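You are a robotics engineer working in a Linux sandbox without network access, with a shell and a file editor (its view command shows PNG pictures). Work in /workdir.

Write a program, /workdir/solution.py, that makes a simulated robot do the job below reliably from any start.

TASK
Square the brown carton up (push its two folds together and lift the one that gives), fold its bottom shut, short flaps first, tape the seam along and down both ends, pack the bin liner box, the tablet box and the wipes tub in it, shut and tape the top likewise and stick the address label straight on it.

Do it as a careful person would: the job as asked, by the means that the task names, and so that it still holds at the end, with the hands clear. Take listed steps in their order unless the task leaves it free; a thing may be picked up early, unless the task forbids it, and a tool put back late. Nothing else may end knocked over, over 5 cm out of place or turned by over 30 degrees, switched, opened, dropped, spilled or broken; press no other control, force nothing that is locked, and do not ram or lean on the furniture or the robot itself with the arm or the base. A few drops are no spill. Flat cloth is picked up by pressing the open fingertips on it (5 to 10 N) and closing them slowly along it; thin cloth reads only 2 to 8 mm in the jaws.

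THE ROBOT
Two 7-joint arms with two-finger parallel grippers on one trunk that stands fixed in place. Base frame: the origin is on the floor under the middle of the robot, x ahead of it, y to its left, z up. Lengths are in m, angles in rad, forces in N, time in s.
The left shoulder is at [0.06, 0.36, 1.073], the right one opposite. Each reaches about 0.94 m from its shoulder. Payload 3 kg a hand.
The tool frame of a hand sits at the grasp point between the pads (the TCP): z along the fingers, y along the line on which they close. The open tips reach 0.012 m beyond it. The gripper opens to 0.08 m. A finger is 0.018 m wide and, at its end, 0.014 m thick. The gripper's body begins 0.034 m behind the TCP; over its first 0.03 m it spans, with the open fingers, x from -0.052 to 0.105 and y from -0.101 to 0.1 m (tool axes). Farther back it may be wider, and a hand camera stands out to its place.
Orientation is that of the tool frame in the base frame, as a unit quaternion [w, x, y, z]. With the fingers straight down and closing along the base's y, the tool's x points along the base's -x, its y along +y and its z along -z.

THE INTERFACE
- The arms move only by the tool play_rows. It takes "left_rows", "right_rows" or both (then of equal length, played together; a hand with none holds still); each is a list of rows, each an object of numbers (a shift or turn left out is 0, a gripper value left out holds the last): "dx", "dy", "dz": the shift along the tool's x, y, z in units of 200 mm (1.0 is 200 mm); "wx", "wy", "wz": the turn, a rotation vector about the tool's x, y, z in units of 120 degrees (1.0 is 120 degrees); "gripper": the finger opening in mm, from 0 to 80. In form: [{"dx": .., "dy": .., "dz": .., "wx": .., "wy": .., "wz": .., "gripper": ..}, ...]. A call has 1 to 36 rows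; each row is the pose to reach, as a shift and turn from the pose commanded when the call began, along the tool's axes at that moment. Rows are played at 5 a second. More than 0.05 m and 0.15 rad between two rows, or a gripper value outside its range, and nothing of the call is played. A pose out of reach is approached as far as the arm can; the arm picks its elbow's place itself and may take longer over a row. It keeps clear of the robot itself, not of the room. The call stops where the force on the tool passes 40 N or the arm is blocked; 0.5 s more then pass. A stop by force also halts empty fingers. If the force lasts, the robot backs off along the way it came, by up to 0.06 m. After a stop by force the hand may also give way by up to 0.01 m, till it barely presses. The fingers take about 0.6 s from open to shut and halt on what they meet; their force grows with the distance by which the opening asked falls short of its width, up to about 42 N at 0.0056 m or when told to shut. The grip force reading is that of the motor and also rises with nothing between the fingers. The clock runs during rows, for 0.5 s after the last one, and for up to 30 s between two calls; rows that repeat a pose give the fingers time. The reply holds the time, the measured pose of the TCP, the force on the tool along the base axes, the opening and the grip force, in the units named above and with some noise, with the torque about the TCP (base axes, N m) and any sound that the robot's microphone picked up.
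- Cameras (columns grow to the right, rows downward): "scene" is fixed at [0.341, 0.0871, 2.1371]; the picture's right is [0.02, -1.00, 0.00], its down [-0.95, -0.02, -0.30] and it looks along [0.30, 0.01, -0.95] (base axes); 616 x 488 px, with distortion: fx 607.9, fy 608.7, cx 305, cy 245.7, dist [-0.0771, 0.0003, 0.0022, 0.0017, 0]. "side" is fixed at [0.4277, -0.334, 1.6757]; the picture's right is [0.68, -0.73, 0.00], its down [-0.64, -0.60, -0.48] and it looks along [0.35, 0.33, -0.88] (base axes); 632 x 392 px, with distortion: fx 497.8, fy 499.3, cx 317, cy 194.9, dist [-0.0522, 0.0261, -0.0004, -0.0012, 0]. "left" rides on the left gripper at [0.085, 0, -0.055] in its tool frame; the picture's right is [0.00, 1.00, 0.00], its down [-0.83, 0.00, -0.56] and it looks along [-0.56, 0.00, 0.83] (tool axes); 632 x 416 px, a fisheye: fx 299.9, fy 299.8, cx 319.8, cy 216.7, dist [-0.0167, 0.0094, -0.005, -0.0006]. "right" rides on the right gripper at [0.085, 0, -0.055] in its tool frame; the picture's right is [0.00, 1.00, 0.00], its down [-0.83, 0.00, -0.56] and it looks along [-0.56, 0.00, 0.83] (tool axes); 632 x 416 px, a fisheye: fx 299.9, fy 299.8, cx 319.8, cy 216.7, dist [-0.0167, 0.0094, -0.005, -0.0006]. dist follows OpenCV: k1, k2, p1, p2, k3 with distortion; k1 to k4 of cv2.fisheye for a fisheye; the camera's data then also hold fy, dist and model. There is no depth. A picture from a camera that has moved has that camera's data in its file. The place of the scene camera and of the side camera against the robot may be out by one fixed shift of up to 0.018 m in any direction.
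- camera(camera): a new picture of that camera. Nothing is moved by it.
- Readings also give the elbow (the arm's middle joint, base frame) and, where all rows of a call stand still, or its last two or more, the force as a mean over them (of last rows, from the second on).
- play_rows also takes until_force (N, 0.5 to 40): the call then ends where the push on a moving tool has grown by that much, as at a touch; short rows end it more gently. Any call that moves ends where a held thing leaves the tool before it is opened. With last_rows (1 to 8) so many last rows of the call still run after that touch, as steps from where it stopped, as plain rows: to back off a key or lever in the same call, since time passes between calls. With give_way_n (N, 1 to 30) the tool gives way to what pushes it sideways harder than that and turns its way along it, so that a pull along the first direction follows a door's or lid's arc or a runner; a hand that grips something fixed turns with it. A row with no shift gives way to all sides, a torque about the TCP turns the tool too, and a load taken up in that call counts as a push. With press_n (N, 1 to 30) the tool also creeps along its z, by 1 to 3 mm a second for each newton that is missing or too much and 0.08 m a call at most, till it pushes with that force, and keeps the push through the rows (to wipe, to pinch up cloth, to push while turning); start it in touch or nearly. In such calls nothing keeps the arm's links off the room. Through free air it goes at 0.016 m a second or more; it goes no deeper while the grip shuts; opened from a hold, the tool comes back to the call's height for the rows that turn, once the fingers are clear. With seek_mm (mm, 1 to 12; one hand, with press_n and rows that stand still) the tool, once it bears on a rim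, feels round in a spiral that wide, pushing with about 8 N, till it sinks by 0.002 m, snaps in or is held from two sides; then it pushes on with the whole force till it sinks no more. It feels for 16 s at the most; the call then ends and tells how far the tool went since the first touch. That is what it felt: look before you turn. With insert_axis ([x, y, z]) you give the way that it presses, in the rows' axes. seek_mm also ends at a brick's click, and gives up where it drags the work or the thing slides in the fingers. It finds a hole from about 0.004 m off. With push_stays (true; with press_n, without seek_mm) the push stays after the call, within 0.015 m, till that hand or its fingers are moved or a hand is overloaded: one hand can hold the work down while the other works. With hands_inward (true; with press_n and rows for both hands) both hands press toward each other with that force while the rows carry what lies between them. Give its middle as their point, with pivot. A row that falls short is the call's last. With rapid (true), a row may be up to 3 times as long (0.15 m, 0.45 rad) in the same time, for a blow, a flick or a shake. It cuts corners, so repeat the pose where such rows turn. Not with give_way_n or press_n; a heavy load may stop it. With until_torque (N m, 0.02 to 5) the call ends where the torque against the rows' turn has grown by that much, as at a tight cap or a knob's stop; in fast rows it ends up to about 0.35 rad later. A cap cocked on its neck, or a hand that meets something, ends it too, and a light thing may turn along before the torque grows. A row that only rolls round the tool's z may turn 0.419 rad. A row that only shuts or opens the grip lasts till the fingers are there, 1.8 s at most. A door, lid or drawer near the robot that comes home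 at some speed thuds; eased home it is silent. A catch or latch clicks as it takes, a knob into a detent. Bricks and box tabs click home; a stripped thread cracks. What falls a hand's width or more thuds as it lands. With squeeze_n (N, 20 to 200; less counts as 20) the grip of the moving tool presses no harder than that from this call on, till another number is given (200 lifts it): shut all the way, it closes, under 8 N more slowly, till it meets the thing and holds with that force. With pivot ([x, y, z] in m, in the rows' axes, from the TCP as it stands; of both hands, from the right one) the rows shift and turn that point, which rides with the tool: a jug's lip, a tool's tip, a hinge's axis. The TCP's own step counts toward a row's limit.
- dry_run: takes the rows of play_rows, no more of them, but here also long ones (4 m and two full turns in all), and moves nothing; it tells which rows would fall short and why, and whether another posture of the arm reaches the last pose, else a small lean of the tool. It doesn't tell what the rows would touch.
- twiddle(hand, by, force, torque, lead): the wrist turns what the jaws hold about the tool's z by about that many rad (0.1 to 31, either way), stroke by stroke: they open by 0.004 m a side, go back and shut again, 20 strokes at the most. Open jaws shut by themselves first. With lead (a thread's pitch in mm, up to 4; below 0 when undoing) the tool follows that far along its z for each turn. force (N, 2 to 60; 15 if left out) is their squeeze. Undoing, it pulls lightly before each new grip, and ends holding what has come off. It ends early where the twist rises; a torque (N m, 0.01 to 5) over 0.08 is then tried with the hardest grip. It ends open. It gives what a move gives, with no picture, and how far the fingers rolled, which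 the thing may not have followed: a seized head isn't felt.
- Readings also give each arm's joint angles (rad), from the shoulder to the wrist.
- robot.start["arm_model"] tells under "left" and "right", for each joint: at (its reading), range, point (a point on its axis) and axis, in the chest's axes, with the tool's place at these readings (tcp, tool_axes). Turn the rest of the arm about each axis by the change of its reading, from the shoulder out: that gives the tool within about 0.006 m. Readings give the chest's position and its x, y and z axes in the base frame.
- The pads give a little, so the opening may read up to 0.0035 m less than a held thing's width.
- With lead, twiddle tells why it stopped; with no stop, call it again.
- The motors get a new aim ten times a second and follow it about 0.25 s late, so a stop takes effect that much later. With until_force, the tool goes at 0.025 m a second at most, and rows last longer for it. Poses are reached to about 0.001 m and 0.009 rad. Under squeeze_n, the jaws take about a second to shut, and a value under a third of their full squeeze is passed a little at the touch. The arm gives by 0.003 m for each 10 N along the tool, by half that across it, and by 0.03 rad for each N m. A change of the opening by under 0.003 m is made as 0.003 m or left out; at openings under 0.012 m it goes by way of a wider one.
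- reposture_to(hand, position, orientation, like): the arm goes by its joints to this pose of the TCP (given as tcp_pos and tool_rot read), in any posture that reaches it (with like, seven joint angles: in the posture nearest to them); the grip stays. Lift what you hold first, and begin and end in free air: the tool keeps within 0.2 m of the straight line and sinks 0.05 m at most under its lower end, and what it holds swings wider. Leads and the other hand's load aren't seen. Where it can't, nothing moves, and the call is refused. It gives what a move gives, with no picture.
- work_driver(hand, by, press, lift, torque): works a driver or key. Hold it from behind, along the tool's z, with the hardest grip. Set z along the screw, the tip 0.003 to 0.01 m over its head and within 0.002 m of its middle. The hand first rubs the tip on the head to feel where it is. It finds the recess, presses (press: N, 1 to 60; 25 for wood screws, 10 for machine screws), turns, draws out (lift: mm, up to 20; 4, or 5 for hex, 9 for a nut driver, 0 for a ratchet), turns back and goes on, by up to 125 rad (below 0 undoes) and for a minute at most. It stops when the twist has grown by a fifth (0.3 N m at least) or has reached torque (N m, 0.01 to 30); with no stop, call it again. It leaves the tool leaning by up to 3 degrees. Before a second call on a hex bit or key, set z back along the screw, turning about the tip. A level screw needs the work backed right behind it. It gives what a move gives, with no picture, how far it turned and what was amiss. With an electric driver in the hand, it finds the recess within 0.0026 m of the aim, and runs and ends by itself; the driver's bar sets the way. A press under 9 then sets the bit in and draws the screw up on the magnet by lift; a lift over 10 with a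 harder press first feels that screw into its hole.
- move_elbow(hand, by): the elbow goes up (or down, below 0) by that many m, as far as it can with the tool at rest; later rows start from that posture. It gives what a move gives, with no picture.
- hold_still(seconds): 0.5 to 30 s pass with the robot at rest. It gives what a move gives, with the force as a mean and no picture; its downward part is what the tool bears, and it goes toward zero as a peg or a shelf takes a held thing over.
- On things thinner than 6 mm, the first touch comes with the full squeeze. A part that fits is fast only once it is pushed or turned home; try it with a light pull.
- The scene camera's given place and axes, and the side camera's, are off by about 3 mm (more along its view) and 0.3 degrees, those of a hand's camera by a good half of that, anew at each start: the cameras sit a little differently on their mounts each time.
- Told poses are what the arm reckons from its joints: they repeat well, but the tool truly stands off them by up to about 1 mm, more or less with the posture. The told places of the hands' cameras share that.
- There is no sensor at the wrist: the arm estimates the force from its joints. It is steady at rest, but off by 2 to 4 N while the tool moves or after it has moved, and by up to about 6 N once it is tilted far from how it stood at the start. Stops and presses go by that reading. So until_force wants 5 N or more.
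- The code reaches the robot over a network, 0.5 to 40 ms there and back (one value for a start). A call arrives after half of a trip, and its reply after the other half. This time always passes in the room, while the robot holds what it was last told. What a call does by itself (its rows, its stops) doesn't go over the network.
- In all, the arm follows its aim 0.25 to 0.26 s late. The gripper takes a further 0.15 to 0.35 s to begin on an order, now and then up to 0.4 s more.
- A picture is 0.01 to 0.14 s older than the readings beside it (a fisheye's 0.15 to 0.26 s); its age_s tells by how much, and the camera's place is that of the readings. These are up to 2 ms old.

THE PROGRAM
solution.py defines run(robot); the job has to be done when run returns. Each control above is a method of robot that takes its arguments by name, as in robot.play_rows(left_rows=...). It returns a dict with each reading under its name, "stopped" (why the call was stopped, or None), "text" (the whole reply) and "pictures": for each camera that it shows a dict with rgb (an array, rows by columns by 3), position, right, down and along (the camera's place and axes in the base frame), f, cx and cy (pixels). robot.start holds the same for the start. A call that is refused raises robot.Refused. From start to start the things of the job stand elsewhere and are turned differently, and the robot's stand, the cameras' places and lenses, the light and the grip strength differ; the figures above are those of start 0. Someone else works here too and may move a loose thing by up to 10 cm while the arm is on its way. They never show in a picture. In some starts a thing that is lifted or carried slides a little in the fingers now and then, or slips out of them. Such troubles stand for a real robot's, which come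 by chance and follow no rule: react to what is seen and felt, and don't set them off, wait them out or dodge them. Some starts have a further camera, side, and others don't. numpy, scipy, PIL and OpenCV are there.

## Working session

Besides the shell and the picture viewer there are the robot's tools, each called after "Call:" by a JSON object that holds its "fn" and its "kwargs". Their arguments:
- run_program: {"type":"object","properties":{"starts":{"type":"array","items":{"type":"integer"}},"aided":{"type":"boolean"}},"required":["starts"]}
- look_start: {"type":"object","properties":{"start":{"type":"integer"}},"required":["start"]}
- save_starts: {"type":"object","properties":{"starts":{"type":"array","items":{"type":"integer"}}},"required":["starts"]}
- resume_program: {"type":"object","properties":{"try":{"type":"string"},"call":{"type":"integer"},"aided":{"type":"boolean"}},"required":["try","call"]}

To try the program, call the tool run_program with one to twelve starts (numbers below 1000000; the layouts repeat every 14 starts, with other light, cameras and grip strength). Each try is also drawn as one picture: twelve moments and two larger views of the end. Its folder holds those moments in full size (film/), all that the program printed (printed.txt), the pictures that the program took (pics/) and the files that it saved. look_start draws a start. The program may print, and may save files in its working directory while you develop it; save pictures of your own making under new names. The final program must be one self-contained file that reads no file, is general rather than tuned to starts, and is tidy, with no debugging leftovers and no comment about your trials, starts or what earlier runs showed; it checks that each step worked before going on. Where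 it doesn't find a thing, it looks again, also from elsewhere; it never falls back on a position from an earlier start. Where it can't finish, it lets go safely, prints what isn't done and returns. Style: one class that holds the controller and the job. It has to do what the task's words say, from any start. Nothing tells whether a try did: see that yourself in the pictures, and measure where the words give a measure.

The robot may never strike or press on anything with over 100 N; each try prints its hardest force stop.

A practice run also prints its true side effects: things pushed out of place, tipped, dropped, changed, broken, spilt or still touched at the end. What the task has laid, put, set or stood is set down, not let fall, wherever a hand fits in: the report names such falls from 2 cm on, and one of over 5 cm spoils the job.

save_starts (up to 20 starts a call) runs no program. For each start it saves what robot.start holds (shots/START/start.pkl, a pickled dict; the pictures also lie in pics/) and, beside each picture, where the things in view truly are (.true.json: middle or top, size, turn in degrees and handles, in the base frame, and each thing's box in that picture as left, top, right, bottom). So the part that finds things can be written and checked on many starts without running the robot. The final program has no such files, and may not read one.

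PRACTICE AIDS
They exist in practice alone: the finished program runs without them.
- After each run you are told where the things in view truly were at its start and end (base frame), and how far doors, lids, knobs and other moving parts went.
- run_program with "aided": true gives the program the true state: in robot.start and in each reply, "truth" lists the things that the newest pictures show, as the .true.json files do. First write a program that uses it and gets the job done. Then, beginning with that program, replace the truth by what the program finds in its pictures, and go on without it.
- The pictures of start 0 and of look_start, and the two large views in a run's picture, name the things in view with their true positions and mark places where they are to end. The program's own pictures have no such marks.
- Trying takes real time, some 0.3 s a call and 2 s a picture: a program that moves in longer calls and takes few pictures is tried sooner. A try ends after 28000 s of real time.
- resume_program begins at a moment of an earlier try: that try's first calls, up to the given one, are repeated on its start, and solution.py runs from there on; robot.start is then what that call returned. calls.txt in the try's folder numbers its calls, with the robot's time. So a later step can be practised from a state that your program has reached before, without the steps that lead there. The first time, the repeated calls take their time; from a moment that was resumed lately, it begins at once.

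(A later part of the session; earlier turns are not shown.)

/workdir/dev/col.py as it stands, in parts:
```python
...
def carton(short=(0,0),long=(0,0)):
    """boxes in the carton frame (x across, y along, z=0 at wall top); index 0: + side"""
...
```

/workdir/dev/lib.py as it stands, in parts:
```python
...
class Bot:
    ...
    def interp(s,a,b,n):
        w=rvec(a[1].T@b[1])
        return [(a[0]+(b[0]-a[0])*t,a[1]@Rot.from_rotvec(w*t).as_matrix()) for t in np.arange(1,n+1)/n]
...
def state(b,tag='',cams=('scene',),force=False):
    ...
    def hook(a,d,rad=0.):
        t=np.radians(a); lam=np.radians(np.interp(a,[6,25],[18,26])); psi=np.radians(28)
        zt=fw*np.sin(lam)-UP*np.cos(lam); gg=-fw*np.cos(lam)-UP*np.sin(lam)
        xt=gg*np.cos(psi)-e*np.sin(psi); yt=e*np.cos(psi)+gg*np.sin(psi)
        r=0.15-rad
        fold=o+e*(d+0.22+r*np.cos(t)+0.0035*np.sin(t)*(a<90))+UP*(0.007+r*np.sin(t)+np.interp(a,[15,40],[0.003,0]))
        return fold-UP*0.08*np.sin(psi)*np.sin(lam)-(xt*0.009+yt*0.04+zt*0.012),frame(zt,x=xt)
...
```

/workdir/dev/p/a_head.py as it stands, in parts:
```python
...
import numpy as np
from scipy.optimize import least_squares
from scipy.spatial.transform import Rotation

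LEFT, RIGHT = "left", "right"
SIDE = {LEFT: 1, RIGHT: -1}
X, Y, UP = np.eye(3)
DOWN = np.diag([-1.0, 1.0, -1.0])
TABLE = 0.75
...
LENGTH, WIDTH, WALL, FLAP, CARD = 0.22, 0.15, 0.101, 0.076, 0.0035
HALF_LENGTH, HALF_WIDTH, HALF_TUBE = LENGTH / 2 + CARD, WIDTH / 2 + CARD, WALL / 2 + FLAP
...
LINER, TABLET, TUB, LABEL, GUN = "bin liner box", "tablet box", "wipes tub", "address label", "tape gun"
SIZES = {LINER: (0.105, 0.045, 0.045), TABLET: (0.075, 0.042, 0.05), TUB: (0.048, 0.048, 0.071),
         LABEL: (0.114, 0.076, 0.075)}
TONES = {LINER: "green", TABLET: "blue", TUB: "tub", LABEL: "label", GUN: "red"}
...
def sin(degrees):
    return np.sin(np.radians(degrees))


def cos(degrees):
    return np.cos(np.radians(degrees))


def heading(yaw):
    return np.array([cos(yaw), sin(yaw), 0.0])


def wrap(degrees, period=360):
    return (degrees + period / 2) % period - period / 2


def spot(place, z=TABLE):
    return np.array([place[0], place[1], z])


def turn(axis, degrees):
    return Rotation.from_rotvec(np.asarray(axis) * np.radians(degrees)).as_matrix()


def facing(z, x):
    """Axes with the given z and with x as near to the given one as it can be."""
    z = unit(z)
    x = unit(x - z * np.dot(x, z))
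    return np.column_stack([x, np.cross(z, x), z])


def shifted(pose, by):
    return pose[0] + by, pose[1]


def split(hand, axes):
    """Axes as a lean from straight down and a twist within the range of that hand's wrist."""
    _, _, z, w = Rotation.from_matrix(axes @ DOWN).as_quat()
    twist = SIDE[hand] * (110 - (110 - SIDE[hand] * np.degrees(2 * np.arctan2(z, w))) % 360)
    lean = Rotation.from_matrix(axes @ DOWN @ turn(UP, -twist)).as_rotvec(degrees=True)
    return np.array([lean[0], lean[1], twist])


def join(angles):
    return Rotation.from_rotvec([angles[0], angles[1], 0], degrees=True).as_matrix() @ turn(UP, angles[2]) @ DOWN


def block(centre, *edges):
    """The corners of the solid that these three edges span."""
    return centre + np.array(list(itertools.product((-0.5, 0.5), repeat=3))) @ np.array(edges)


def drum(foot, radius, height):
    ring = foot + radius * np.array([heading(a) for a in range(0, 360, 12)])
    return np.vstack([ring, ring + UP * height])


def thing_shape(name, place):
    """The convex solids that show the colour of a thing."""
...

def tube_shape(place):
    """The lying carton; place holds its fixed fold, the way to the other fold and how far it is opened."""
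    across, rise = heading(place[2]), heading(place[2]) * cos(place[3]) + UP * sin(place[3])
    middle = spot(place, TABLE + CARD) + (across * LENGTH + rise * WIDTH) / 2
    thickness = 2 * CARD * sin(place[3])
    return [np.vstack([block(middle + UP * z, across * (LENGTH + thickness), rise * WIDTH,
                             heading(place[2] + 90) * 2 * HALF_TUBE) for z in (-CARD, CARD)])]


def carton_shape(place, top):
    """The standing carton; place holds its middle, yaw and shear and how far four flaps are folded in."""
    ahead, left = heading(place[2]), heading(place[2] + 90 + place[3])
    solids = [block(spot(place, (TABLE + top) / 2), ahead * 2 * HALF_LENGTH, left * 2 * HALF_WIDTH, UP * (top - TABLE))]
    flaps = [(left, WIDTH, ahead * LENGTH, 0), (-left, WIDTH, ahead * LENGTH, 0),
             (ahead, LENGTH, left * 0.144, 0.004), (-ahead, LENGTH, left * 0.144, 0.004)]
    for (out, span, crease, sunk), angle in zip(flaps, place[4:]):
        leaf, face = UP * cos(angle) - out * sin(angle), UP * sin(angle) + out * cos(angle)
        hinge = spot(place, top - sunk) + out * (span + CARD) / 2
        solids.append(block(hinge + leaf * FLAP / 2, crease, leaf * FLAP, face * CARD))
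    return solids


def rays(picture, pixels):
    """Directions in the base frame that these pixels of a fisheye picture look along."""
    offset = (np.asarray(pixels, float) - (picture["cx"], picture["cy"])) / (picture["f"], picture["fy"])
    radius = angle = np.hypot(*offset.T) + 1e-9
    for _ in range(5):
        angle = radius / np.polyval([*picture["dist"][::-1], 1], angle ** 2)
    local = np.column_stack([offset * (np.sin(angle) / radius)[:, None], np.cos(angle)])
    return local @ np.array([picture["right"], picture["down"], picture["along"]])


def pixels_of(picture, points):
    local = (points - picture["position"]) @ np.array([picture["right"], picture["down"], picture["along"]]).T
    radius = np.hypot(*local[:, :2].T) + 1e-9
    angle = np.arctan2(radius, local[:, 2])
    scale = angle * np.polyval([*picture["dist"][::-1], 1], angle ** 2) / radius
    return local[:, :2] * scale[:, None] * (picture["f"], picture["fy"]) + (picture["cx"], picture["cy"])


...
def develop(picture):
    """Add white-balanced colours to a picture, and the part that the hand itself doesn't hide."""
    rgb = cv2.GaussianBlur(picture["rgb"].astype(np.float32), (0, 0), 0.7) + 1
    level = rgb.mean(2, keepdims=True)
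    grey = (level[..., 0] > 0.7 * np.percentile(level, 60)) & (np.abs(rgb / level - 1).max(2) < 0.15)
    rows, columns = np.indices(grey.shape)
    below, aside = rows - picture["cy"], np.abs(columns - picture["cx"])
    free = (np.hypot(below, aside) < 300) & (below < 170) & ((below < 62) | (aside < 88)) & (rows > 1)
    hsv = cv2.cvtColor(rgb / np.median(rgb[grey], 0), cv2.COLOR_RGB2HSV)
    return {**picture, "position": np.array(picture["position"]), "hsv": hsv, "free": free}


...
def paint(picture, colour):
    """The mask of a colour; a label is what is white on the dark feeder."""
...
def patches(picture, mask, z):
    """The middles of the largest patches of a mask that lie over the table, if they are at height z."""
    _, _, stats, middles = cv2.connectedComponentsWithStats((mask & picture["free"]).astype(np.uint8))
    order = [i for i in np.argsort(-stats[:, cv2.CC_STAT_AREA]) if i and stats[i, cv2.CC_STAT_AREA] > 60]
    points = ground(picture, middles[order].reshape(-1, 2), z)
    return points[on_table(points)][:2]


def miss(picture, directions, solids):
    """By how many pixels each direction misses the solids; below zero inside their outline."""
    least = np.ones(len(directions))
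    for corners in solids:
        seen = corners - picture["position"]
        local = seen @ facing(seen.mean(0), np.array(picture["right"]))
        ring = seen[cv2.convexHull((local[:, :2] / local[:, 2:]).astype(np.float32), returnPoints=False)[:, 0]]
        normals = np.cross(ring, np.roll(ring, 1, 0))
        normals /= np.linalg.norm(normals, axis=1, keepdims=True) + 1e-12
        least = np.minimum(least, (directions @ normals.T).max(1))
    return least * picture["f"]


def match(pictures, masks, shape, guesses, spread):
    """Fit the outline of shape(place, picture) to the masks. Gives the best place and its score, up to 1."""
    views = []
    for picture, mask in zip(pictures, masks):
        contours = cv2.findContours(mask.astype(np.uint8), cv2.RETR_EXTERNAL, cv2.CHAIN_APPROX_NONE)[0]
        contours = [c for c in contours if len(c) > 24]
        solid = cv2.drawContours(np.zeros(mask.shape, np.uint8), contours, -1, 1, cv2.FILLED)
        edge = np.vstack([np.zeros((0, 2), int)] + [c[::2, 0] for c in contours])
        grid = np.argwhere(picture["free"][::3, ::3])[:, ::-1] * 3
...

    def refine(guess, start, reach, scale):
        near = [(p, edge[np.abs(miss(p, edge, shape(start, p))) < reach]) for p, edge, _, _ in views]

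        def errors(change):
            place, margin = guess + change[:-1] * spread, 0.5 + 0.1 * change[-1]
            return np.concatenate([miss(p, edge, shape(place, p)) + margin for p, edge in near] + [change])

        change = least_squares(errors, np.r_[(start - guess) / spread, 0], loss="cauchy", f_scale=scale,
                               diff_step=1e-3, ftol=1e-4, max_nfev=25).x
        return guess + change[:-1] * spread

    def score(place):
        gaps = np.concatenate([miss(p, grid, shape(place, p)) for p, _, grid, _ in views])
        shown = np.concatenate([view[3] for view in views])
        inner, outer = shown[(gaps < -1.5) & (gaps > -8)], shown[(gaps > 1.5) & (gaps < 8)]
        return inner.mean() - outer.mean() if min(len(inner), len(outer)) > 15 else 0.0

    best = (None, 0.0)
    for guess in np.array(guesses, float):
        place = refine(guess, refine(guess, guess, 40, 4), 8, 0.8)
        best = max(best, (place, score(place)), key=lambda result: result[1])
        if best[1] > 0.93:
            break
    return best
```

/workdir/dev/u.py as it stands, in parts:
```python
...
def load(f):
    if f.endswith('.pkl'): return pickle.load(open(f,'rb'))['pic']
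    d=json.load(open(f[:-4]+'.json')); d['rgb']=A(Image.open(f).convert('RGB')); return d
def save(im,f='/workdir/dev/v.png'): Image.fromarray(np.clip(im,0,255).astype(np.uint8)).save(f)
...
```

View /workdir/dev/v.png

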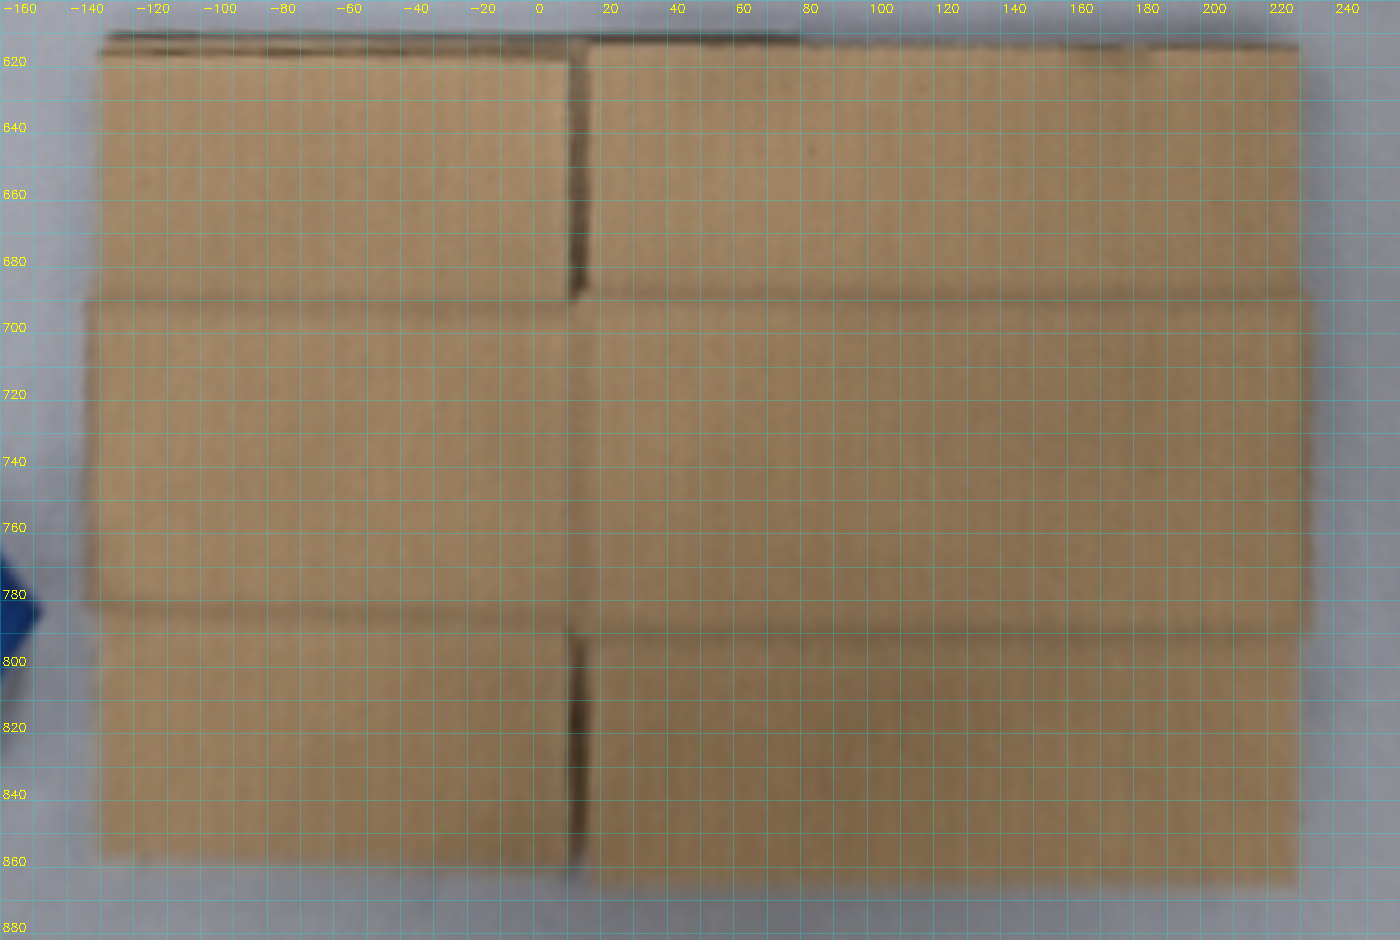

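```bash
cd /workdir; python3 - <<'E'
s=open('dev/p/a_head.py').read()
s=s.replace("from scipy.optimize import least_squares\n","")
a=s.index('def tube_shape'); b=s.index('def carton_shape')
s=s[:a]+'''def tube_shape(place):
    """The lying carton; place holds its middle, the way to the fold that gives and how far it is opened."""
    across, axis = heading(place[2]), heading(place[2] + 90)
    rise, face = across * cos(place[3]) + UP * sin(place[3]), across * sin(place[3]) - UP * cos(place[3])
    middle = spot(place, TABLE + CARD) + UP * WIDTH / 2 * sin(place[3])
    solids = []
    for side in (1, -1):
        for way, span, out, offset, reach in ((across, LENGTH, UP, rise * WIDTH, HALF_TUBE),
                                              (rise, WIDTH, face, across * LENGTH, HALF_TUBE - 0.004)):
            centre = middle + side * (offset + out * CARD) / 2
            solids += [block(centre, way * span, axis * WALL, out * CARD),
                       block(centre, way * (span - 0.006), axis * 2 * reach, out * CARD)]
    return solids


'''+s[b:]
s=s.replace('''flaps = [(left, WIDTH, ahead * LENGTH, 0), (-left, WIDTH, ahead * LENGTH, 0),''','''flaps = [(left, WIDTH, ahead * 0.214, 0), (-left, WIDTH, ahead * 0.214, 0),''')
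s=s.replace('''local @ np.array([picture["right"], picture["down"], picture["along"]])''','''local @ picture["axes"]''')
s=s.replace('''@ np.array([picture["right"], picture["down"], picture["along"]]).T''','''@ picture["axes"].T''')
s=s.replace('''    return {**picture, "position": np.array(picture["position"]), "hsv": hsv, "free": free}
''','''    axes = np.array([picture["right"], picture["down"], picture["along"]])
    return {**picture, "axes": axes, "hsv": hsv, "free": free}


def remounted(picture, mount):
    """The picture with its camera turned and shifted on its mount."""
    return {**picture, "position": picture["position"] + mount[3:] @ picture["axes"],
            "axes": Rotation.from_rotvec(mount[:3], degrees=True).as_matrix() @ picture["axes"]}
''')
s=s.replace('np.array(picture["right"]))','picture["axes"][0])')
a=s.index('    def refine('); b=s.index('    def score(')
s=s[:a]+'''    def errors(place, margin, near):
        return np.concatenate([miss(p, edge, shape(place, p)) for p, edge in near]) + 0.5 + 0.3 * margin

    def refine(guess):
        near = [(p, edge[np.abs(miss(p, edge, shape(guess, p))) < 60]) for p, edge, _, _ in views]
        change, nudges = np.zeros(len(guess) + 1), np.eye(len(guess) + 1)
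        for scale in np.geomspace(reach, 1.2, 16):
            error, *nudged = [errors(guess + c[:-1] * spread, c[-1], near) for c in (change, *(change + 0.01 * nudges))]
            slopes = (np.array(nudged) - error) / 0.01
            weighted = slopes * 0.1 / (1 + (error / scale) ** 2) ** 2
            change -= np.linalg.solve(weighted @ slopes.T + nudges, weighted @ error + change)
        return guess + change[:-1] * spread

'''+s[b:]
s=s.replace("place = refine(guess, refine(guess, guess, 40, 4), 8, 0.8)","place = refine(guess)")
s=s.replace("def match(pictures, masks, shape, guesses, spread):","def match(pictures, masks, shape, guesses, spread, reach=25):")
s+='''

def lattice(*limits):
    return np.array(list(itertools.product(*(np.linspace(a, b, int((b - a) / 0.012) + 2) for a, b in limits))))


BODY = np.vstack([lattice((-0.021, 0.021), (-0.101, 0.101), (-0.05, -0.034)),
                  lattice((-0.03, 0.03), (-0.101, 0.101), (-0.105, -0.055)),
                  lattice((-0.052, -0.028), (-0.016, 0.016), (-0.078, -0.045)),
                  lattice((0.07, 0.105), (-0.012, 0.012), (-0.08, -0.048)),
                  *(drum(-UP * z, 0.046, -0.02) for z in (0.11, 0.15, 0.19))])
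FINGER = np.vstack([lattice((-0.009, 0.009), (0, 0.014), (-0.01, 0.012)),
                    lattice((-0.009, 0.009), (0, 0.026), (-0.034, -0.016))])


def hand_points(pose, opening):
    finger = FINGER + Y * opening / 2
    return pose[0] + np.vstack([BODY, finger, finger * (1, -1, 1)]) @ pose[1].T


def footprints(name, place):
    """Upright boxes (middle, yaw, half length, half width, height) that hold a thing."""
    if name == GUN:
        parts = [(0.005, 0, 0.066, 0.012, 0.045), (0.126, 0.025, 0.05, 0.05, 0.06), (0.2, -0.01, 0.05, 0.04, 0.06)]
    elif name == LABEL:
        parts = [(0.015, 0, 0.073, 0.06, 0.078)]
    else:
        parts = [(0, 0, SIZES[name][0] / 2, SIZES[name][1] / 2, SIZES[name][2])]
    return [(spot(place) + heading(place[2]) * u + heading(place[2] + 90) * v, place[2], *rest) for u, v, *rest in parts]


def room(points, boxes):
    """The least distance of the points from the boxes; below zero if one is inside."""
    least = 1.0
    for middle, yaw, half_length, half_width, height in boxes:
        local = (points - middle) @ turn(UP, yaw)
        beyond = np.column_stack([np.abs(local[:, :2]), local[:, 2]]) - (half_length, half_width, height)
        least = min(least, (np.linalg.norm(np.maximum(beyond, 0), axis=1) + np.minimum(beyond.max(1), 0)).min())
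    return least


def stretch(hand, pose):
    """How far the wrist is from the shoulder in this pose; the arm is straight at 0.72."""
    wrist = pose[0] - 0.21 * pose[1][:, 2] - (0.06, 0.36 * SIDE[hand], 1.073)
    local = wrist @ pose[1]
    return np.hypot(np.hypot(*local[:2]) - 0.088, local[2])


def leaning(out, degrees, camera=1):
    """Axes of a hand that leans towards out, with its camera on that side or, at -1, on the other."""
    return facing(-UP * cos(degrees) - out * sin(degrees), camera * (out * cos(degrees) - UP * sin(degrees)))


def held_at(point, axes, part):
    """The pose that brings a part of the hand, given in the tool's axes, to a point."""
    return point - axes @ part, axes


def touching(point, normal, axes):
    """The pose that sets the foremost corners of the shut fingertips on a point of a face."""
    corners = np.array([(x, y, 0.012) for x in (-0.009, 0.009) for y in (-0.014, 0.014)])
    depth = corners @ axes.T @ normal
    return held_at(point, axes, corners[depth < depth.min() + 1e-4].mean(0))
'''
open('dev/p/a_head.py','w').write(s)
E
cat > dev/p/b_ctl.py <<'E'


class CartonPacker:
    """The controller of both arms and the job that they do."""

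    def __init__(self, robot):
        self.robot = robot
        self.state = dict(robot.start)
        self.aim = {hand: self.pose(hand) for hand in SIDE}
        self.mounts = {hand: np.zeros(6) for hand in SIDE}
        self.places = {}
        self.carton = np.array([0.68, -0.04, -90, 2])
        self.top = TABLE + 0.01
        self.bench = None

    # The arms

    def pose(self, hand):
        w, x, y, z = self.state[hand + "_tool_rot"]
        return np.array(self.state[hand + "_tcp_pos"]), Rotation.from_quat([x, y, z, w]).as_matrix()

    def force(self, hand):
        return np.array(self.state[hand + "_force"])

    def opening(self, hand):
        return self.state[hand + "_gripper_width"]

    def in_step(self, paths, step, swing):
        """Cut the hands' paths into rows such that the hands pass their n-th poses together."""
        count = max(map(len, paths.values()))
        ways = {hand: np.array([np.r_[position, split(hand, axes)]
                                for position, axes in [self.aim[hand], *path] + path[-1:] * (count - len(path))])
                for hand, path in paths.items()}
        legs = np.diff(list(ways.values()), axis=1)
        needed = np.maximum(np.linalg.norm(legs[..., :3], axis=2) / step,
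                            (np.linalg.norm(legs[..., 3:5], axis=2) + np.abs(legs[..., 5])) / swing)
        stages = np.concatenate([np.linspace(i, i + 1, int(n) + 2)[1:] for i, n in enumerate(needed.max(0))])
        rows = {hand: np.column_stack([np.interp(stages, range(count + 1), c) for c in way.T]) for hand, way in ways.items()}
        return {hand: [(row[:3], join(row[3:])) for row in rows[hand]] for hand in paths}

    def row(self, hand, pose, grip):
        position, axes = self.aim[hand]
        numbers = np.r_[axes.T @ (pose[0] - position) / 0.2,
                        Rotation.from_matrix(axes.T @ pose[1]).as_rotvec(degrees=True) / 120]
        row = dict(zip(("dx", "dy", "dz", "wx", "wy", "wz"), numbers.tolist()))
        return row if grip is None else {**row, "gripper": float(np.clip(grip * 1000, 0, 80))}

    def play(self, paths, grips=None, step=0.045, swing=8.0, **options):
        """Lead the hands through their lists of poses. Tells whether a touch that was asked for ended it."""
        poses = self.in_step(paths, step, swing)
        for first in range(0, max(map(len, poses.values())), 36):
            part = {hand: poses[hand][first:first + 36] for hand in poses}
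            rows = {hand + "_rows": [self.row(hand, pose, (grips or {}).get(hand)) for pose in part[hand]] for hand in part}
            self.state.update(self.robot.play_rows(**rows, **options))
            stopped = self.state["stopped"]
            strayed = stopped or "press_n" in options or "out of reach" in self.state["text"]
            self.aim.update({hand: self.pose(hand) if strayed else part[hand][-1] for hand in part})
            if stopped and "until_force" in options:
                return True
            if stopped:
                raise RuntimeError(f"the arm was stopped: {stopped}")
        return False

    def play_both(self, moments, **options):
        return self.play({hand: [moment[hand] for moment in moments] for hand in moments[0]}, **options)

    def nudge(self, hand, by, **options):
        return self.play({hand: [shifted(self.aim[hand], by)]}, **options)

    def jaws(self, hand, opening, **options):
        self.play({hand: [self.aim[hand]]}, {hand: opening}, **options)
        return self.opening(hand)

    def wait(self, seconds):
        self.state.update(self.robot.hold_still(seconds=seconds))

    def settle(self, paths, grips=None, **options):
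        """Go through poses in free air, come to rest, and reckon further moves from where the hands then are."""
        count = max(map(len, paths.values())) + 2
        self.play({hand: path + path[-1:] * (count - len(path)) for hand, path in paths.items()}, grips, **options)
        self.aim.update({hand: self.pose(hand) for hand in paths})
        if any(np.linalg.norm(self.aim[hand][0] - path[-1][0]) > 0.015 for hand, path in paths.items()):
            raise RuntimeError("a pose is out of reach")

    def travel(self, goals, grips=None, over=None):
        """Go up, across and down; by default high enough to pass the carton."""
        over = over or max(self.top + FLAP + 0.06, 0.93)
        lifted = lambda pose: (spot(pose[0], max(pose[0][2], over)), pose[1])
        self.settle({hand: [lifted(self.aim[hand]), lifted(goal), goal] for hand, goal in goals.items()}, grips)

    # Looking

    def picture(self, hand):
        picture = develop(self.robot.camera(camera=hand)["pictures"][hand])
        return {**remounted(picture, self.mounts[hand]), "hand": hand}

    def pictures_from(self, goals):
        self.travel(goals, {hand: 0.08 for hand in goals})
        return [self.picture(hand) for hand in goals]

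    def side_views(self, z, back=0.0):
        return {hand: (spot(self.carton, z) + Y * side * 0.17 - X * back, leaning(Y * side, 15)) for hand, side in SIDE.items()}

    def match_carton(self, pictures, shape, spread):
        """Fit the carton where it is thought to be, else wherever its colour shows."""
        masks = [paint(picture, "brown") for picture in pictures]
        middles = [point for p, m in zip(pictures, masks) for point in patches(p, m, (TABLE + self.top) / 2)[:1]]
        guesses = [self.carton] + [np.r_[np.mean(middles, 0)[:2], self.carton[2] + yaw, self.carton[3:]]
                                   for yaw in (0, 25, -25, 55, -55, 90) if middles]
        return match(pictures, masks, shape, guesses, np.array(spread, float))

    def find_carton(self, shape, spread):
        for rise, back in ((0.16, 0), (0.22, 0.07), (0.12, -0.03)):
            pictures = self.pictures_from(self.side_views(max(self.top, 0.84) + rise, back))
            place, score = self.match_carton(pictures, shape, spread)
            if score > 0.7:
                self.carton = place
                return pictures
        raise RuntimeError("the carton isn't found as it should be")

    def find_tube(self, angle, doubt):
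        self.carton = np.r_[self.carton[:3], angle]
        return self.find_carton(lambda place, _: tube_shape(place), (0.05, 0.05, 20, doubt))

    def find_standing(self, long_flaps, short_flaps):
        self.carton = np.r_[self.carton[:4], long_flaps, long_flaps, short_flaps, short_flaps]
        return self.find_carton(lambda place, _: carton_shape(place, self.top), (0.05, 0.05, 20, 3, 15, 15, 15, 15))

    def spot_thing(self, name, picture):
        """Look for a loose thing in one picture and note its place. Tells whether it is there."""
        mask = paint(picture, TONES[name])
        guesses = [self.places[name]] if name in self.places else []
        if name == GUN:
            guesses += [np.r_[(point - heading(yaw) * ahead)[:2], yaw] for point in patches(picture, mask, 0.8)
                        for yaw in (0, 45, -45) for ahead in (0, 0.126)]
        elif name == TUB:
            guesses += [np.r_[point[:2], 0] for point in patches(picture, paint(picture, "yellow"), 0.79)]
        else:
            z = TABLE + SIZES[name][2] * (1 if name == LABEL else 0.6)
            guesses += [np.r_[point[:2], yaw] for point in patches(picture, mask, z) for yaw in (0, 45, -45, 90)]
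        place, score = match([picture], [mask], lambda place, _: thing_shape(name, place), guesses, np.array([0.03, 0.03, 30]))
        if score > 0.65:
            self.places[name] = np.r_[place[:2], wrap(place[2], 360 if name == GUN else 180)]
        return score > 0.65

    def survey(self, hand, names):
        """Find loose things on that hand's side of the table, from one place after another."""
        for x, y, z in ((0.6, 0.32, 1.1), (0.7, 0.42, 1.05), (0.66, 0.18, 1.07), (0.54, 0.3, 1.0)):
            if names:
                picture, = self.pictures_from({hand: (np.array([x, y * SIDE[hand], z]), leaning(-X, 8))})
                names = [name for name in names if not self.spot_thing(name, picture)]
        if names:
            raise RuntimeError("not found: " + ", ".join(names))

    def calibrate(self, pictures):
        """Learn how the cameras sit on their mounts from several views of the flat carton."""
        def shape(numbers, picture):
            true = remounted(picture, numbers[4:10] if picture["hand"] == LEFT else numbers[10:])
            return [picture["position"] + (corners - true["position"]) @ true["axes"].T @ picture["axes"]
                    for corners in tube_shape(numbers)]

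        numbers, score = match(pictures, [paint(picture, "brown") for picture in pictures], shape,
                               [np.r_[self.carton, np.zeros(12)]],
                               np.array([0.01, 0.01, 3, 0.3] + ([0.2] * 3 + [0.002] * 3) * 2), reach=6)
        if score > 0.85:
            self.carton = numbers[:4]
            self.mounts = {LEFT: numbers[4:10], RIGHT: numbers[10:]}
        return score > 0.85

    def slot_shade(self, pictures, yaw):
        """How bright the carton is where the slots between its flaps are if the fold towards yaw gives."""
        line = spot(self.carton, TABLE + 0.01) + np.outer(np.r_[-0.115:-0.06:8j, 0.06:0.115:8j], heading(yaw + 90))
        shades = []
        for picture in pictures:
            pixels = [pixels_of(picture, line - heading(yaw) * offset) for offset in np.arange(0.028, 0.043, 0.001)]
            values = cv2.remap(picture["hsv"][..., 2], np.float32(pixels), None, cv2.INTER_LINEAR).mean(1)
            shades.append(values.min() / max(values.max(), 1e-3))
        return np.mean(shades)

    def find_everything(self):
        for _ in range(3):
            pictures = self.find_tube(2, 0.3)
            pictures += self.pictures_from({hand: (spot(self.carton, 1.09) + Y * side * 0.16 - X * 0.08, DOWN)
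                                            for hand, side in SIDE.items()})
            pictures += self.pictures_from(self.side_views(0.9))
            if self.calibrate(pictures):
                break
        self.carton[2] = wrap(min(self.carton[2], self.carton[2] + 180, key=lambda yaw: self.slot_shade(pictures[:4], yaw)))
        self.survey(LEFT, [LINER, TABLET, TUB, LABEL])
        self.survey(RIGHT, [GUN])
E
cat > dev/p/z_run.py <<'E'

    def steps(self):
        return [("finding the things", self.find_everything)]

    def let_go(self):
        pass

    def work(self):
        steps = self.steps()
        for index, (_, step) in enumerate(steps):
            try:
                step()
            except (RuntimeError, self.robot.Refused) as trouble:
                print(f"Given up because {trouble}. Not done: " + "; ".join(name for name, _ in steps[index:]))
                self.let_go()
                return
        print("The carton is packed, taped and labelled.")


def run(robot):
    CartonPacker(robot).work()
E
cat > dev/hook.py <<'E'


# ---------------- dev hook ----------------
import pickle, base64, sys as _sys, traceback
np.set_printoptions(precision=4, suppress=True, linewidth=220)
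_log = open('log.txt', 'w', buffering=1)
def L(*a): print(*a, file=_log)
def _f(v, n=0): return '[' + ' '.join(f'{x:.{n}f}' for x in v) + ']'
def _who():
    fr = _sys._getframe(1); names = []
    while fr:
        n = fr.f_code.co_name
        if fr.f_lineno < HOOKLINE and n not in ('play', 'play_both', 'nudge', 'settle', 'work', 'run', '<listcomp>', '<lambda>', '<dictcomp>', 'picture', 'pictures_from') and fr.f_globals is globals(): names.append(f'{n}:{fr.f_lineno}')
        fr = fr.f_back
    return '<'.join(names[:2])
class Spy:
    def __init__(s, robot):
        s.r = robot; s.start = robot.start; s.Refused = robot.Refused; s.n = CALL0; s.T = {}; s.fresh = {}; s.last = dict(robot.start); s.job = None
    def __getattr__(s, name):
        fn = getattr(s.r, name)
        def call(**kw):
            s.n += 1
            try: r = fn(**kw)
            except s.Refused as e:
                L(s.n, name, _who(), 'REFUSED', e); raise
            t = r.get('truth'); t = (t['things'] if isinstance(t, dict) else t) or []
            if name == 'camera':
                s.T.update({x['name']: x for x in t}); s.fresh.update({x['name']: s.n for x in t})
                pc = dict(r['pictures'][kw['camera']]); rgb = pc.pop('rgb')
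                pickle.dump(dict(pic=pc, png=cv2.imencode('.png', rgb)[1], truth=t, mount=s.job.mounts.get(kw['camera']), carton=s.job.carton, top=s.job.top, places=s.job.places), open(f"c{s.n:03d}_{kw['camera']}.pkl", 'wb'))
                L(s.n, 'pic', kw['camera'], _who())
                return r
            s.last.update(r)
            hs = [h for h in SIDE if h + '_rows' in kw or kw.get('hand') == h] or list(SIDE)
            o = f"{s.n} t{r.get('time', 0):.0f} {_who()} {'' if name == 'play_rows' else name}"
            for h in hs:
                if h + '_tcp_pos' in r: o += f" |{h[0]} {_f(np.array(r[h + '_tcp_pos']) * 1000)} F{_f(r[h + '_force'], 1)} w{r[h + '_gripper_width'] * 1000:.1f} q{_f(r[h + '_joint angles'], 1)}"
            L(o)
            for l in r['text'].split('\n'):
                if l and not l.startswith(('left_', 'right_', 'time', 'chest', 'truth', 'left joints', 'right joints', 'stops so far', 'taken')): L('     >>', l[:200])
            return r
        return call
class Dev(CartonPacker):
    def truth_carton(s):
        T = {n: t for n, t in s.robot.T.items() if s.robot.fresh[n] > s.robot.n - 3 and n.startswith('brown')}
        c = T.get('brown carton'); o = ''
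        if c: o += f"front {c['centre']} yaw {c['yaw']} tilt {c['tilt']} "
        if 'brown carton inside' in T: o += f"inside {T['brown carton inside']['top']} "
        return o + ' '.join(f"{n.split()[2][0]}{n.split()[3][0].upper()}={t['now']}" for n, t in sorted(T.items(), key=lambda x: x[0].split()[::-1]) if 'now' in t and abs(t['now']) > 1)
    def match_carton(s, *a):
        r = super().match_carton(*a); L('   FIT', None if r[0] is None else (_f(r[0][:2] * 1000, 1), _f(r[0][2:], 1)), f'sc {r[1]:.2f}'); L('   TRUE', s.truth_carton()); return r
    def calibrate(s, *a):
        r = super().calibrate(*a); L('   CAL', r, s.carton, [_f(m * [1, 1, 1, 1e3, 1e3, 1e3], 2) for m in s.mounts.values()]); return r
    def slot_shade(s, p, yaw):
        r = super().slot_shade(p, yaw); L(f'   slot {yaw:.0f} {r:.2f}'); return r
    def spot_thing(s, name, picture):
        r = super().spot_thing(name, picture); t = s.robot.T.get('red tape gun' if name == GUN else name); o = f'   SPOT {name} {r} {s.places.get(name)} sc {LASTSCORE[0]:.2f}'
        if t and name in s.places:
            c = t['handles'][0] if name == GUN else t['centre']; p = s.places[name]
            o += f" err {_f((p[:2] - c[:2]) * 1000, 1)} {wrap(p[2] - t['yaw'] - 90 * (name == LABEL), 180):.1f} z{c[2]} tilt {t['tilt']}"
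        L(o); return r
    def steps(s):
        def wrap_step(i, name, fn):
            def go():
                L(f'=== stage {i} {name} after call {s.robot.n}')
                pickle.dump((s.robot.n, {k: v for k, v in vars(s).items() if k not in ('robot', 'state')}), open(f'stage{i}.pkl', 'wb'))
                try: fn()
                except BaseException: L(traceback.format_exc()[-900:]); raise
            return go
        return [(n, wrap_step(i, n, f)) for i, (n, f) in enumerate(super().steps())][FIRST:LAST]
LASTSCORE = [0]; _match = match
def match(*a, **k):
    r = _match(*a, **k); LASTSCORE[0] = r[1]; return r
def run(robot):
    spy = Spy(robot); job = Dev(spy); spy.job = job
    if STATE: vars(job).update(pickle.loads(base64.b64decode(STATE)))
    job.work(); L('END', spy.n, spy.last['time'])
E
cat > dev/mk.py <<'E'
"""mk.py [last] [run_dir first] | mk.py final"""
import sys,glob,pickle,base64
src=''.join(open(f).read() for f in sorted(glob.glob('/workdir/dev/p/*.py')))
a=sys.argv[1:]
if a[:1]==['final']: open('/workdir/solution.py','w').write(src); sys.exit()
last=int(a[0]) if a else 99; first=0; state=None; call=0
if len(a)>1:
    first=int(a[2]); call,st=pickle.load(open(f'{a[1]}/stage{first}.pkl','rb')); state=base64.b64encode(pickle.dumps(st)).decode(); print('resume at call',call)
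open('/workdir/solution.py','w').write(src+f'\nHOOKLINE={src.count(chr(10))}; FIRST={first}; LAST={last}; CALL0={call}; STATE={state!r}\n'+open('/workdir/dev/hook.py').read())
E
cat > dev/vt.py <<'E'
import sys,pickle,glob,time,json; sys.path.insert(0,'/workdir/dev')
exec(''.join(open(f).read() for f in sorted(glob.glob('/workdir/dev/p/*.py'))))
from PIL import Image
np.set_printoptions(precision=4, suppress=True, linewidth=200)
def raw(f):
    d=pickle.load(open(glob.glob(f if f.startswith('/') else f'/workdir/runs/{f}*')[0],'rb'))
    if 'png' in d: d['pic']['rgb']=cv2.imdecode(d['png'],1)
    return d
def ld(f,cal=True):
    d=raw(f); t=d.get('truth') or []; t=t['things'] if isinstance(t,dict) else t
    m=d.get('mount'); pc=remounted(develop(d['pic']),m if cal and m is not None else np.zeros(6)); pc['hand']=LEFT if 'left' in glob.glob(f if f.startswith('/') else f'/workdir/runs/{f}*')[0] else RIGHT; pc['d']=d
    return pc,{x['name']:x for x in t}
def overlay(pc,mask,solids):
    im=pc['rgb'].copy()
    if mask is not None:
        e=cv2.morphologyEx(mask.astype(np.uint8),cv2.MORPH_GRADIENT,np.ones((2,2)))>0; im[e]=(0,255,255)
    if solids is not None:
        g=np.argwhere(np.ones(im.shape[:2]))[:,::-1]; m=miss(pc,rays(pc,g),solids).reshape(im.shape[:2]); im[np.abs(m)<0.5]=(255,0,255)
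    im[~pc['free']]//=2
    return im
def sheet(ims,cols=3,f='/workdir/dev/v.png',size=(632,416)):
    ims=[cv2.resize(i,size,interpolation=cv2.INTER_AREA if i.shape[1]>size[0] else cv2.INTER_CUBIC) for i in ims]; ims=ims+[ims[0]*0]*(-len(ims)%cols)
    Image.fromarray(np.vstack([np.hstack(ims[i:i+cols]) for i in range(0,len(ims),cols)])).save(f)
E
cat > dev/a.py <<'E'
exec(open('/workdir/dev/vt.py').read())
class Fake: start=pickle.load(open('/workdir/shots/0/start.pkl','rb'))
for s in (15,16,17,19):
    j=CartonPacker(Fake); o=f'{s}'; t0=time.time()
    for name,fs in ((LINER,('p01','p06')),(TABLET,('p01','p07')),(TUB,('p01','p08')),(LABEL,('p01','p09')),(GUN,('p02','p05'))):
        for f in fs:
            pc,T=ld(f'045_start{s}/{f}'); j.places={}; ok=j.spot_thing(name,pc); t=T.get(name if name!=GUN else 'red tape gun')
            o+=f" {name[:3]} {((j.places[name][:2]-(t['handles'][0] if name==GUN else t['centre'])[:2])*1000).round(0) if ok else None}"
    pcs=[ld(f'045_start{s}/{f}')[0] for f in ('p04','p01','p02')]
    j.carton,sc=j.match_carton(pcs[:1],lambda p,_:tube_shape(p),(0.05,0.05,20,0.3))
    print(o,time.time()-t0); print(j.carton,sc,j.calibrate(pcs),j.carton,j.mounts,[j.slot_shade(pcs[:1],j.carton[2]+k) for k in (0,180)],time.time()-t0)
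E
python3 dev/a.py
```

```text
15 bin [-2. -3.] bin [-1. -3.] tab [-4. -3.] tab [ 0. -2.] wip [-4. -4.] wip [-6. -3.] add [-5. -4.] add [-3. -3.] tap [-3.  0.] tap [-3.  1.] 1.0983645915985107
[  0.7392  -0.0486 -90.0488   1.7779] 1.0 True [  0.7407  -0.051  -90.2281   1.5127] {'left': array([ 0.1545, -0.0674,  0.0139,  0.0014,  0.0015,  0.0001]), 'right': array([ 0.0672,  0.0518, -0.2505, -0.0013,  0.0011, -0.0025])} [np.float32(0.6485994), np.float32(0.9911758)] 2.0869927406311035
16 bin [-3. -3.] bin [-3. -1.] tab [-3. -2.] tab [-2.  0.] wip [-5. -2.] wip [-3. -0.] add [-5. -2.] add [-5.  1.] tap [-3. -2.] tap [-1.  0.] 0.9410760402679443
[  0.7013  -0.0979 -60.0896   1.9142] 0.998236331569665 True [  0.7031  -0.0992 -60.1143   1.841 ] {'left': array([ 0.0264, -0.0944, -0.0024,  0.0013,  0.0004,  0.0002]), 'right': array([ 0.0386, -0.1166, -0.0349, -0.0012,  0.0012, -0.0019])} [np.float32(0.49170363), np.float32(0.9793691)] 1.9240925312042236
17 bin [-2. -1.] bin [ 1. -1.] tab [-1. -2.] tab [-1. -1.] wip [-2. -2.] wip [-2. -1.] add [-3. -1.] add [ 1. -2.] tap [-2.  0.] tap [-2. -1.] 0.9814536571502686
[   0.6712    0.0701 -107.131     1.9449] 0.9725229148521422 True [   0.6715    0.069  -107.4107    1.6037] {'left': array([-0.0177,  0.1318,  0.1373, -0.0004,  0.0008, -0.0014]), 'right': array([-0.044 ,  0.0908,  0.0013,  0.0005,  0.0004,  0.0003])} [np.float32(0.9893806), np.float32(0.6739664)] 1.8386240005493164
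19 bin [ 1. -4.] bin [ 2. -2.] tab [ 1. -6.] tab [ 2. -4.] wip [-1. -4.] wip [-3. -2.] add [ 0. -5.] add None tap [ 2. -2.] tap [4. 2.] 1.1133742332458496
[  0.7016  -0.0691 -93.3513   2.0797] 1.0 True [  0.7021  -0.0716 -93.2816   2.0532] {'left': array([ 0.047 , -0.1269,  0.0273,  0.002 ,  0.0002, -0.0006]), 'right': array([-0.0576, -0.091 ,  0.0724, -0.0018,  0.0008, -0.0003])} [np.float32(0.6280907), np.float32(0.99049157)] 2.023111343383789
```

```bash
cd /workdir; for r in 019 020 021 027 035 037 042 043; do echo "--- $r"; sed -n '/^def run/,$p' runs/${r}_start0/solution.py | cut -c1-330; done; grep -h -E "^(squeeze|turned|set|beside|both|press|top|anchor|along|lean|down|le4|away|hold|B90|A90|crease|splay)" runs/021_start0/printed.txt runs/042_start0/printed.txt runs/041_start0/printed.txt | cut -c1-170
```

```text
--- 019
def run(robot):
    b=Bot(robot)
    c=A([0.648,0.008,0.752])
    square(b,c+[0,0.11,0],[0,-1],L,R_)
    state(b,'end',('scene','side'))
--- 020
def run(robot):
    b=Bot(robot)
    c=A([0.648,0.008,0.752]); SH=0.08
    hook=square(b,c+[0,0.11,0],[0,-1],L,R_,skip=True)
    b.cmd[R_]=hook(86,SH,0.009)
    b.path({R_:[hook(a,SH,np.interp(a,[86,100,120],[0.009,0.008,0.001])) for a in np.linspace(90,134,12)]}); b.show('top',[R_]); state(b)
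    b.take(robot.hold_still(seconds=25)); b.show('held',[R_]); state(b)
    b.path({R_:[hook(a,SH,0.000) for a in np.linspace(130,100,10)]+[hook(100,SH+0.01*i,-0.003*i) for i in range(1,8)]}); b.show('back',[R_]); state(b)
    b.take(robot.hold_still(seconds=10)); state(b)
    b.by(R_,[-0.1,-0.15,0.1]); state(b,'end',('scene','side'))
--- 021
def run(robot):
    b=Bot(robot)
    roll(b,[0.648,-0.055],[0.017,1],(0.127,0.079),(0.079,0.127),(0,0.11),-35,1,[0.66,-0.07])
    park(b); state(b,'end',('scene','side'))
--- 027
def run(robot):
    b=Bot(robot); B=locate(b,0.9265)
    crease(b,B,-1); B=locate(b,0.9265,cams=('right',)); crease(b,B,1);  B=locate(b,0.9265,cams=('right',))
    shut_long(b,B)
--- 035
def run(robot):
    b=Bot(robot)
    roll(b,[0.682,-0.09],[0,1],(0.1135,0.089),(0,0.125),55,-1,[0.66,-0.08],0.0785,46,leave=False); T=state(b,'lying',('scene','side'))
    roll(b,[0.66,-0.08],[0,1],(0.089,0.1135),(-0.021,0.1135),55,-1,[0.665,-0.08],0.0785,46,come=False); park(b); T=state(b,'upright',('scene','side'))
--- 037
def run(robot):
    b=Bot(robot); B=Box([0.665,-0.080],89.0,0.8525); b.show('start',q=True)
    b.go(R_,[0.5,-0.40,1.1],DOWN); b.go(L,[0.55,0.25,1.1]); b.go(L,None,DOWN); b.show('a',q=True); repost(b,L,[0.6,0.3,1.05],rz(90)@DOWN,[0,0.3,0,2.0,0,0.85,-1.57]); b.show('b',q=True)
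    pick(b,[0.708,0.396],97-180,0.045,24); place(b,B,-0.012,0.053,0.045,24,27,0.0225,-0.095,0.045)
    pick(b,[0.768,0.261],-127,0.05,28); place(b,B,-0.028,-0.013,0.05,28,-7,-0.021,-0.099,0.042)
    pick(b,[0.607,0.333],-90,0.071,0); place(b,B,0.039,0,0.071,0,0,0.024,-0.099,0.048)
--- 042
def run(robot):
    b=Bot(robot); B=Box([0.6665,-0.078],91.0,0.8525); QUIET[0]=1
    hp=[0.66,-0.419,0.779]; yaw=10
    def G(y,z,le=0): return gunpose(B.p(0,y,z),B.ey,le)
    b.cmd[R_]=G(-0.065,0.012)
    def S(y,z,le=0,n=1): b.path({R_:[G(y,z,le)]*n}); b.show(f'{y*1000:.0f} {z*1000:.0f} {le}',[R_])
    R=lean(B,1,45,1); P=(touch(B.p(0.052,0.02,0.00175),UP,R),R)
    b.by(L,UP*0.03); b.move({L:[up(P,A([0,0.06,0.06])),up(P,0.01)]},grips={L:0}); b.sync(L); b.move({L:up(P,-0.006)},v=0.005)
    b.path({R_:[G(y,0.012) for y in np.linspace(-0.06,0.09,20)]}); b.show('along',[R_])
    b.path({R_:[G(0.09+0.01*t,0.012-0.003*t,55*t) for t in np.linspace(0,1,14)[1:]]}); b.show('lean',[R_])
    for y,z in ((0.106,0.010),(0.112,0.011),(0.118,0.010),(0.123,0.006),(0.125,0.0),(0.124,-0.006),(0.122,-0.012)): S(y,z,55)
    for z in np.linspace(-0.018,-0.06,8): S(0.119,z,55)
    for le in (50,46,42): S(0.119,-0.06,le,2)
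    b.path({R_:[G(0.125+0.008*i,-0.06,42) for i in range(6)]}); b.show('away',[R_])
    b.by(R_,[-0.03,-0.1,0.03]); b.by(L,[0,0.03,0.06]); b.go(L,[0.5,0.2,1.15],DOWN,g=80)
    putgun(b,hp,yaw)
    b.go(R_,[0.5,-0.2,1.1],DOWN)
    b.go(R_,*b.campose(B.p(0,0.24,0.06),B.p(0,0.113,-0.03),up=(0,1,0))); b.show('look',[R_]); b.pic('right')
    b.go(R_,[0.5,-0.2,1.1],DOWN); b.go(R_,[0.7,-0.25,1.1],rz(90)@DOWN);  b.go(R_,[0.7,-0.2,1.1],rz(160)@DOWN)
    b.go(R_,[0.80,-0.12,0.90],frame([0.2,0.2,-0.9],x=[1,-0.3,0.0])); b.show('look',[R_]); b.pic('right')
    b.go(R_,[0.7,-0.3,1.1],rz(90)@DOWN); b.go(R_,[0.5,-0.4,1.1],DOWN)
--- 043
def run(robot):
    b=Bot(robot); B=Box([0.6665,-0.078],92.0,0.8525)
    b.go(R_,[0.65,-0.1,1.1],DOWN)
    b.go(R_,[0.93,-0.12,0.97],frame([0.8,0,-0.6],x=[0,0,1]) if 0 else ry(-35)@DOWN); b.show('card',[R_]); b.pic('right')
    b.go(R_,[0.7,0,1.05],DOWN)
    b.go(R_,[0.80,0.12,0.87],frame([0.15,1,-0.45],x=[-1,0,0])); b.show('look',[R_],q=True); b.pic('right')
    d=A([1,0,0.]); E=A([0.875-0.057,0.31,0.825]); pt=E+d*0.013
    b.move({L:[p_label(pt-d*0.08+UP*0.1,d,40),p_label(pt-d*0.05,d,40)]},grips={L:30}); b.show('pre',[L],q=True); b.pic('left')
    b.move({L:p_label(pt,d,40)},v=0.01); b.show('at',[L]); b.pic('right'); b.pic('left')
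    b.jaw(L,0); b.show('shut',[L]); b.pic('right'); print(b.truth().get('address label'))
    for dx,dz in ((0.003,0.012),(0.012,0.03),(0.02,0.06),(0.02,0.10)):
        b.move({L:p_label(pt+d*dx*0+UP*dz,d,40)},v=0.005); b.show('lift',[L]); b.pic('right'); print(b.truth().get('address label'))
    b.pic('left')
beside t=97 |l [649 98 863] e[-0.2 -0.5 0.9] F[-0.6 1.1 0.1] w50.0 T[-0.12 -0.05 0.13] q[-0.20 0.61 0.64 2.00 1.84 0.28 -3.36] |r [644 -208 863] e[-0.0 0.6 0.2] F[-2.0 0.
squeeze t=99 |l [650 74 863] e[1.1 5.4 0.2] F[-1.1 10.2 0.8] w50.0 |r [645 -183 862] e[1.2 -4.8 -0.8] F[-2.5 -10.0 0.0] w50.0
turned t=103 |l [697 58 899] e[1.8 5.1 -0.1] F[-0.9 10.3 1.3] w50.0 T[0.11 0.04 -0.08] q[0.06 1.23 0.32 0.76 0.65 1.78 -1.00] |r [692 -199 898] e[0.8 -4.8 -0.4] F[-2.0 -1
set t=104 |l [697 58 880] e[1.6 5.4 0.2] F[-2.2 11.1 2.5] w50.0 |r [693 -199 880] e[1.3 -4.8 0.4] F[-0.2 -12.3 0.6] w50.0
along t=569 |r [610 -79 1067] e[-0.2 0.4 2.3] F[-2.8 -1.7 4.7] w21.9
lean t=572 |r [422 -82 1006] e[-0.1 0.8 1.7] F[-2.9 -1.5 1.4] w21.9
away t=587 |r [393 -82 965] e[0.1 0.6 1.4] F[-2.6 -0.7 -5.4] w22.0
crease t=457 |r [709 -87 846] e[0.2 -0.3 0.4] F[-1.6 0.7 2.4] w0.0
crease t=474 |r [624 -83 847] e[2.0 -0.4 1.5] F[2.2 0.2 2.3] w0.0
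hold t=491 |l [663 72 891] e[0.4 0.4 0.4] F[-1.0 2.2 0.0] w0.0 |r [667 -97 858] e[0.4 0.1 1.6] F[-0.7 -0.4 3.1] w80.0
A90 t=501 |l [666 -54 869] e[0.9 -0.3 5.2] F[-1.6 0.2 11.0] w0.0 |r [667 -139 956] e[-0.4 0.3 0.2] F[1.0 0.1 -0.9] w80.0
B90 t=508 |l [667 -52 869] e[1.4 0.9 5.1] F[-1.2 2.4 10.6] w0.0 |r [667 -100 871] e[0.4 -1.2 3.6] F[-0.1 -3.4 3.3] w0.0
beside t=540 |r [846 -75 997] e[-0.4 -0.3 -0.3] F[-4.9 -1.5 -4.1] w21.9
```

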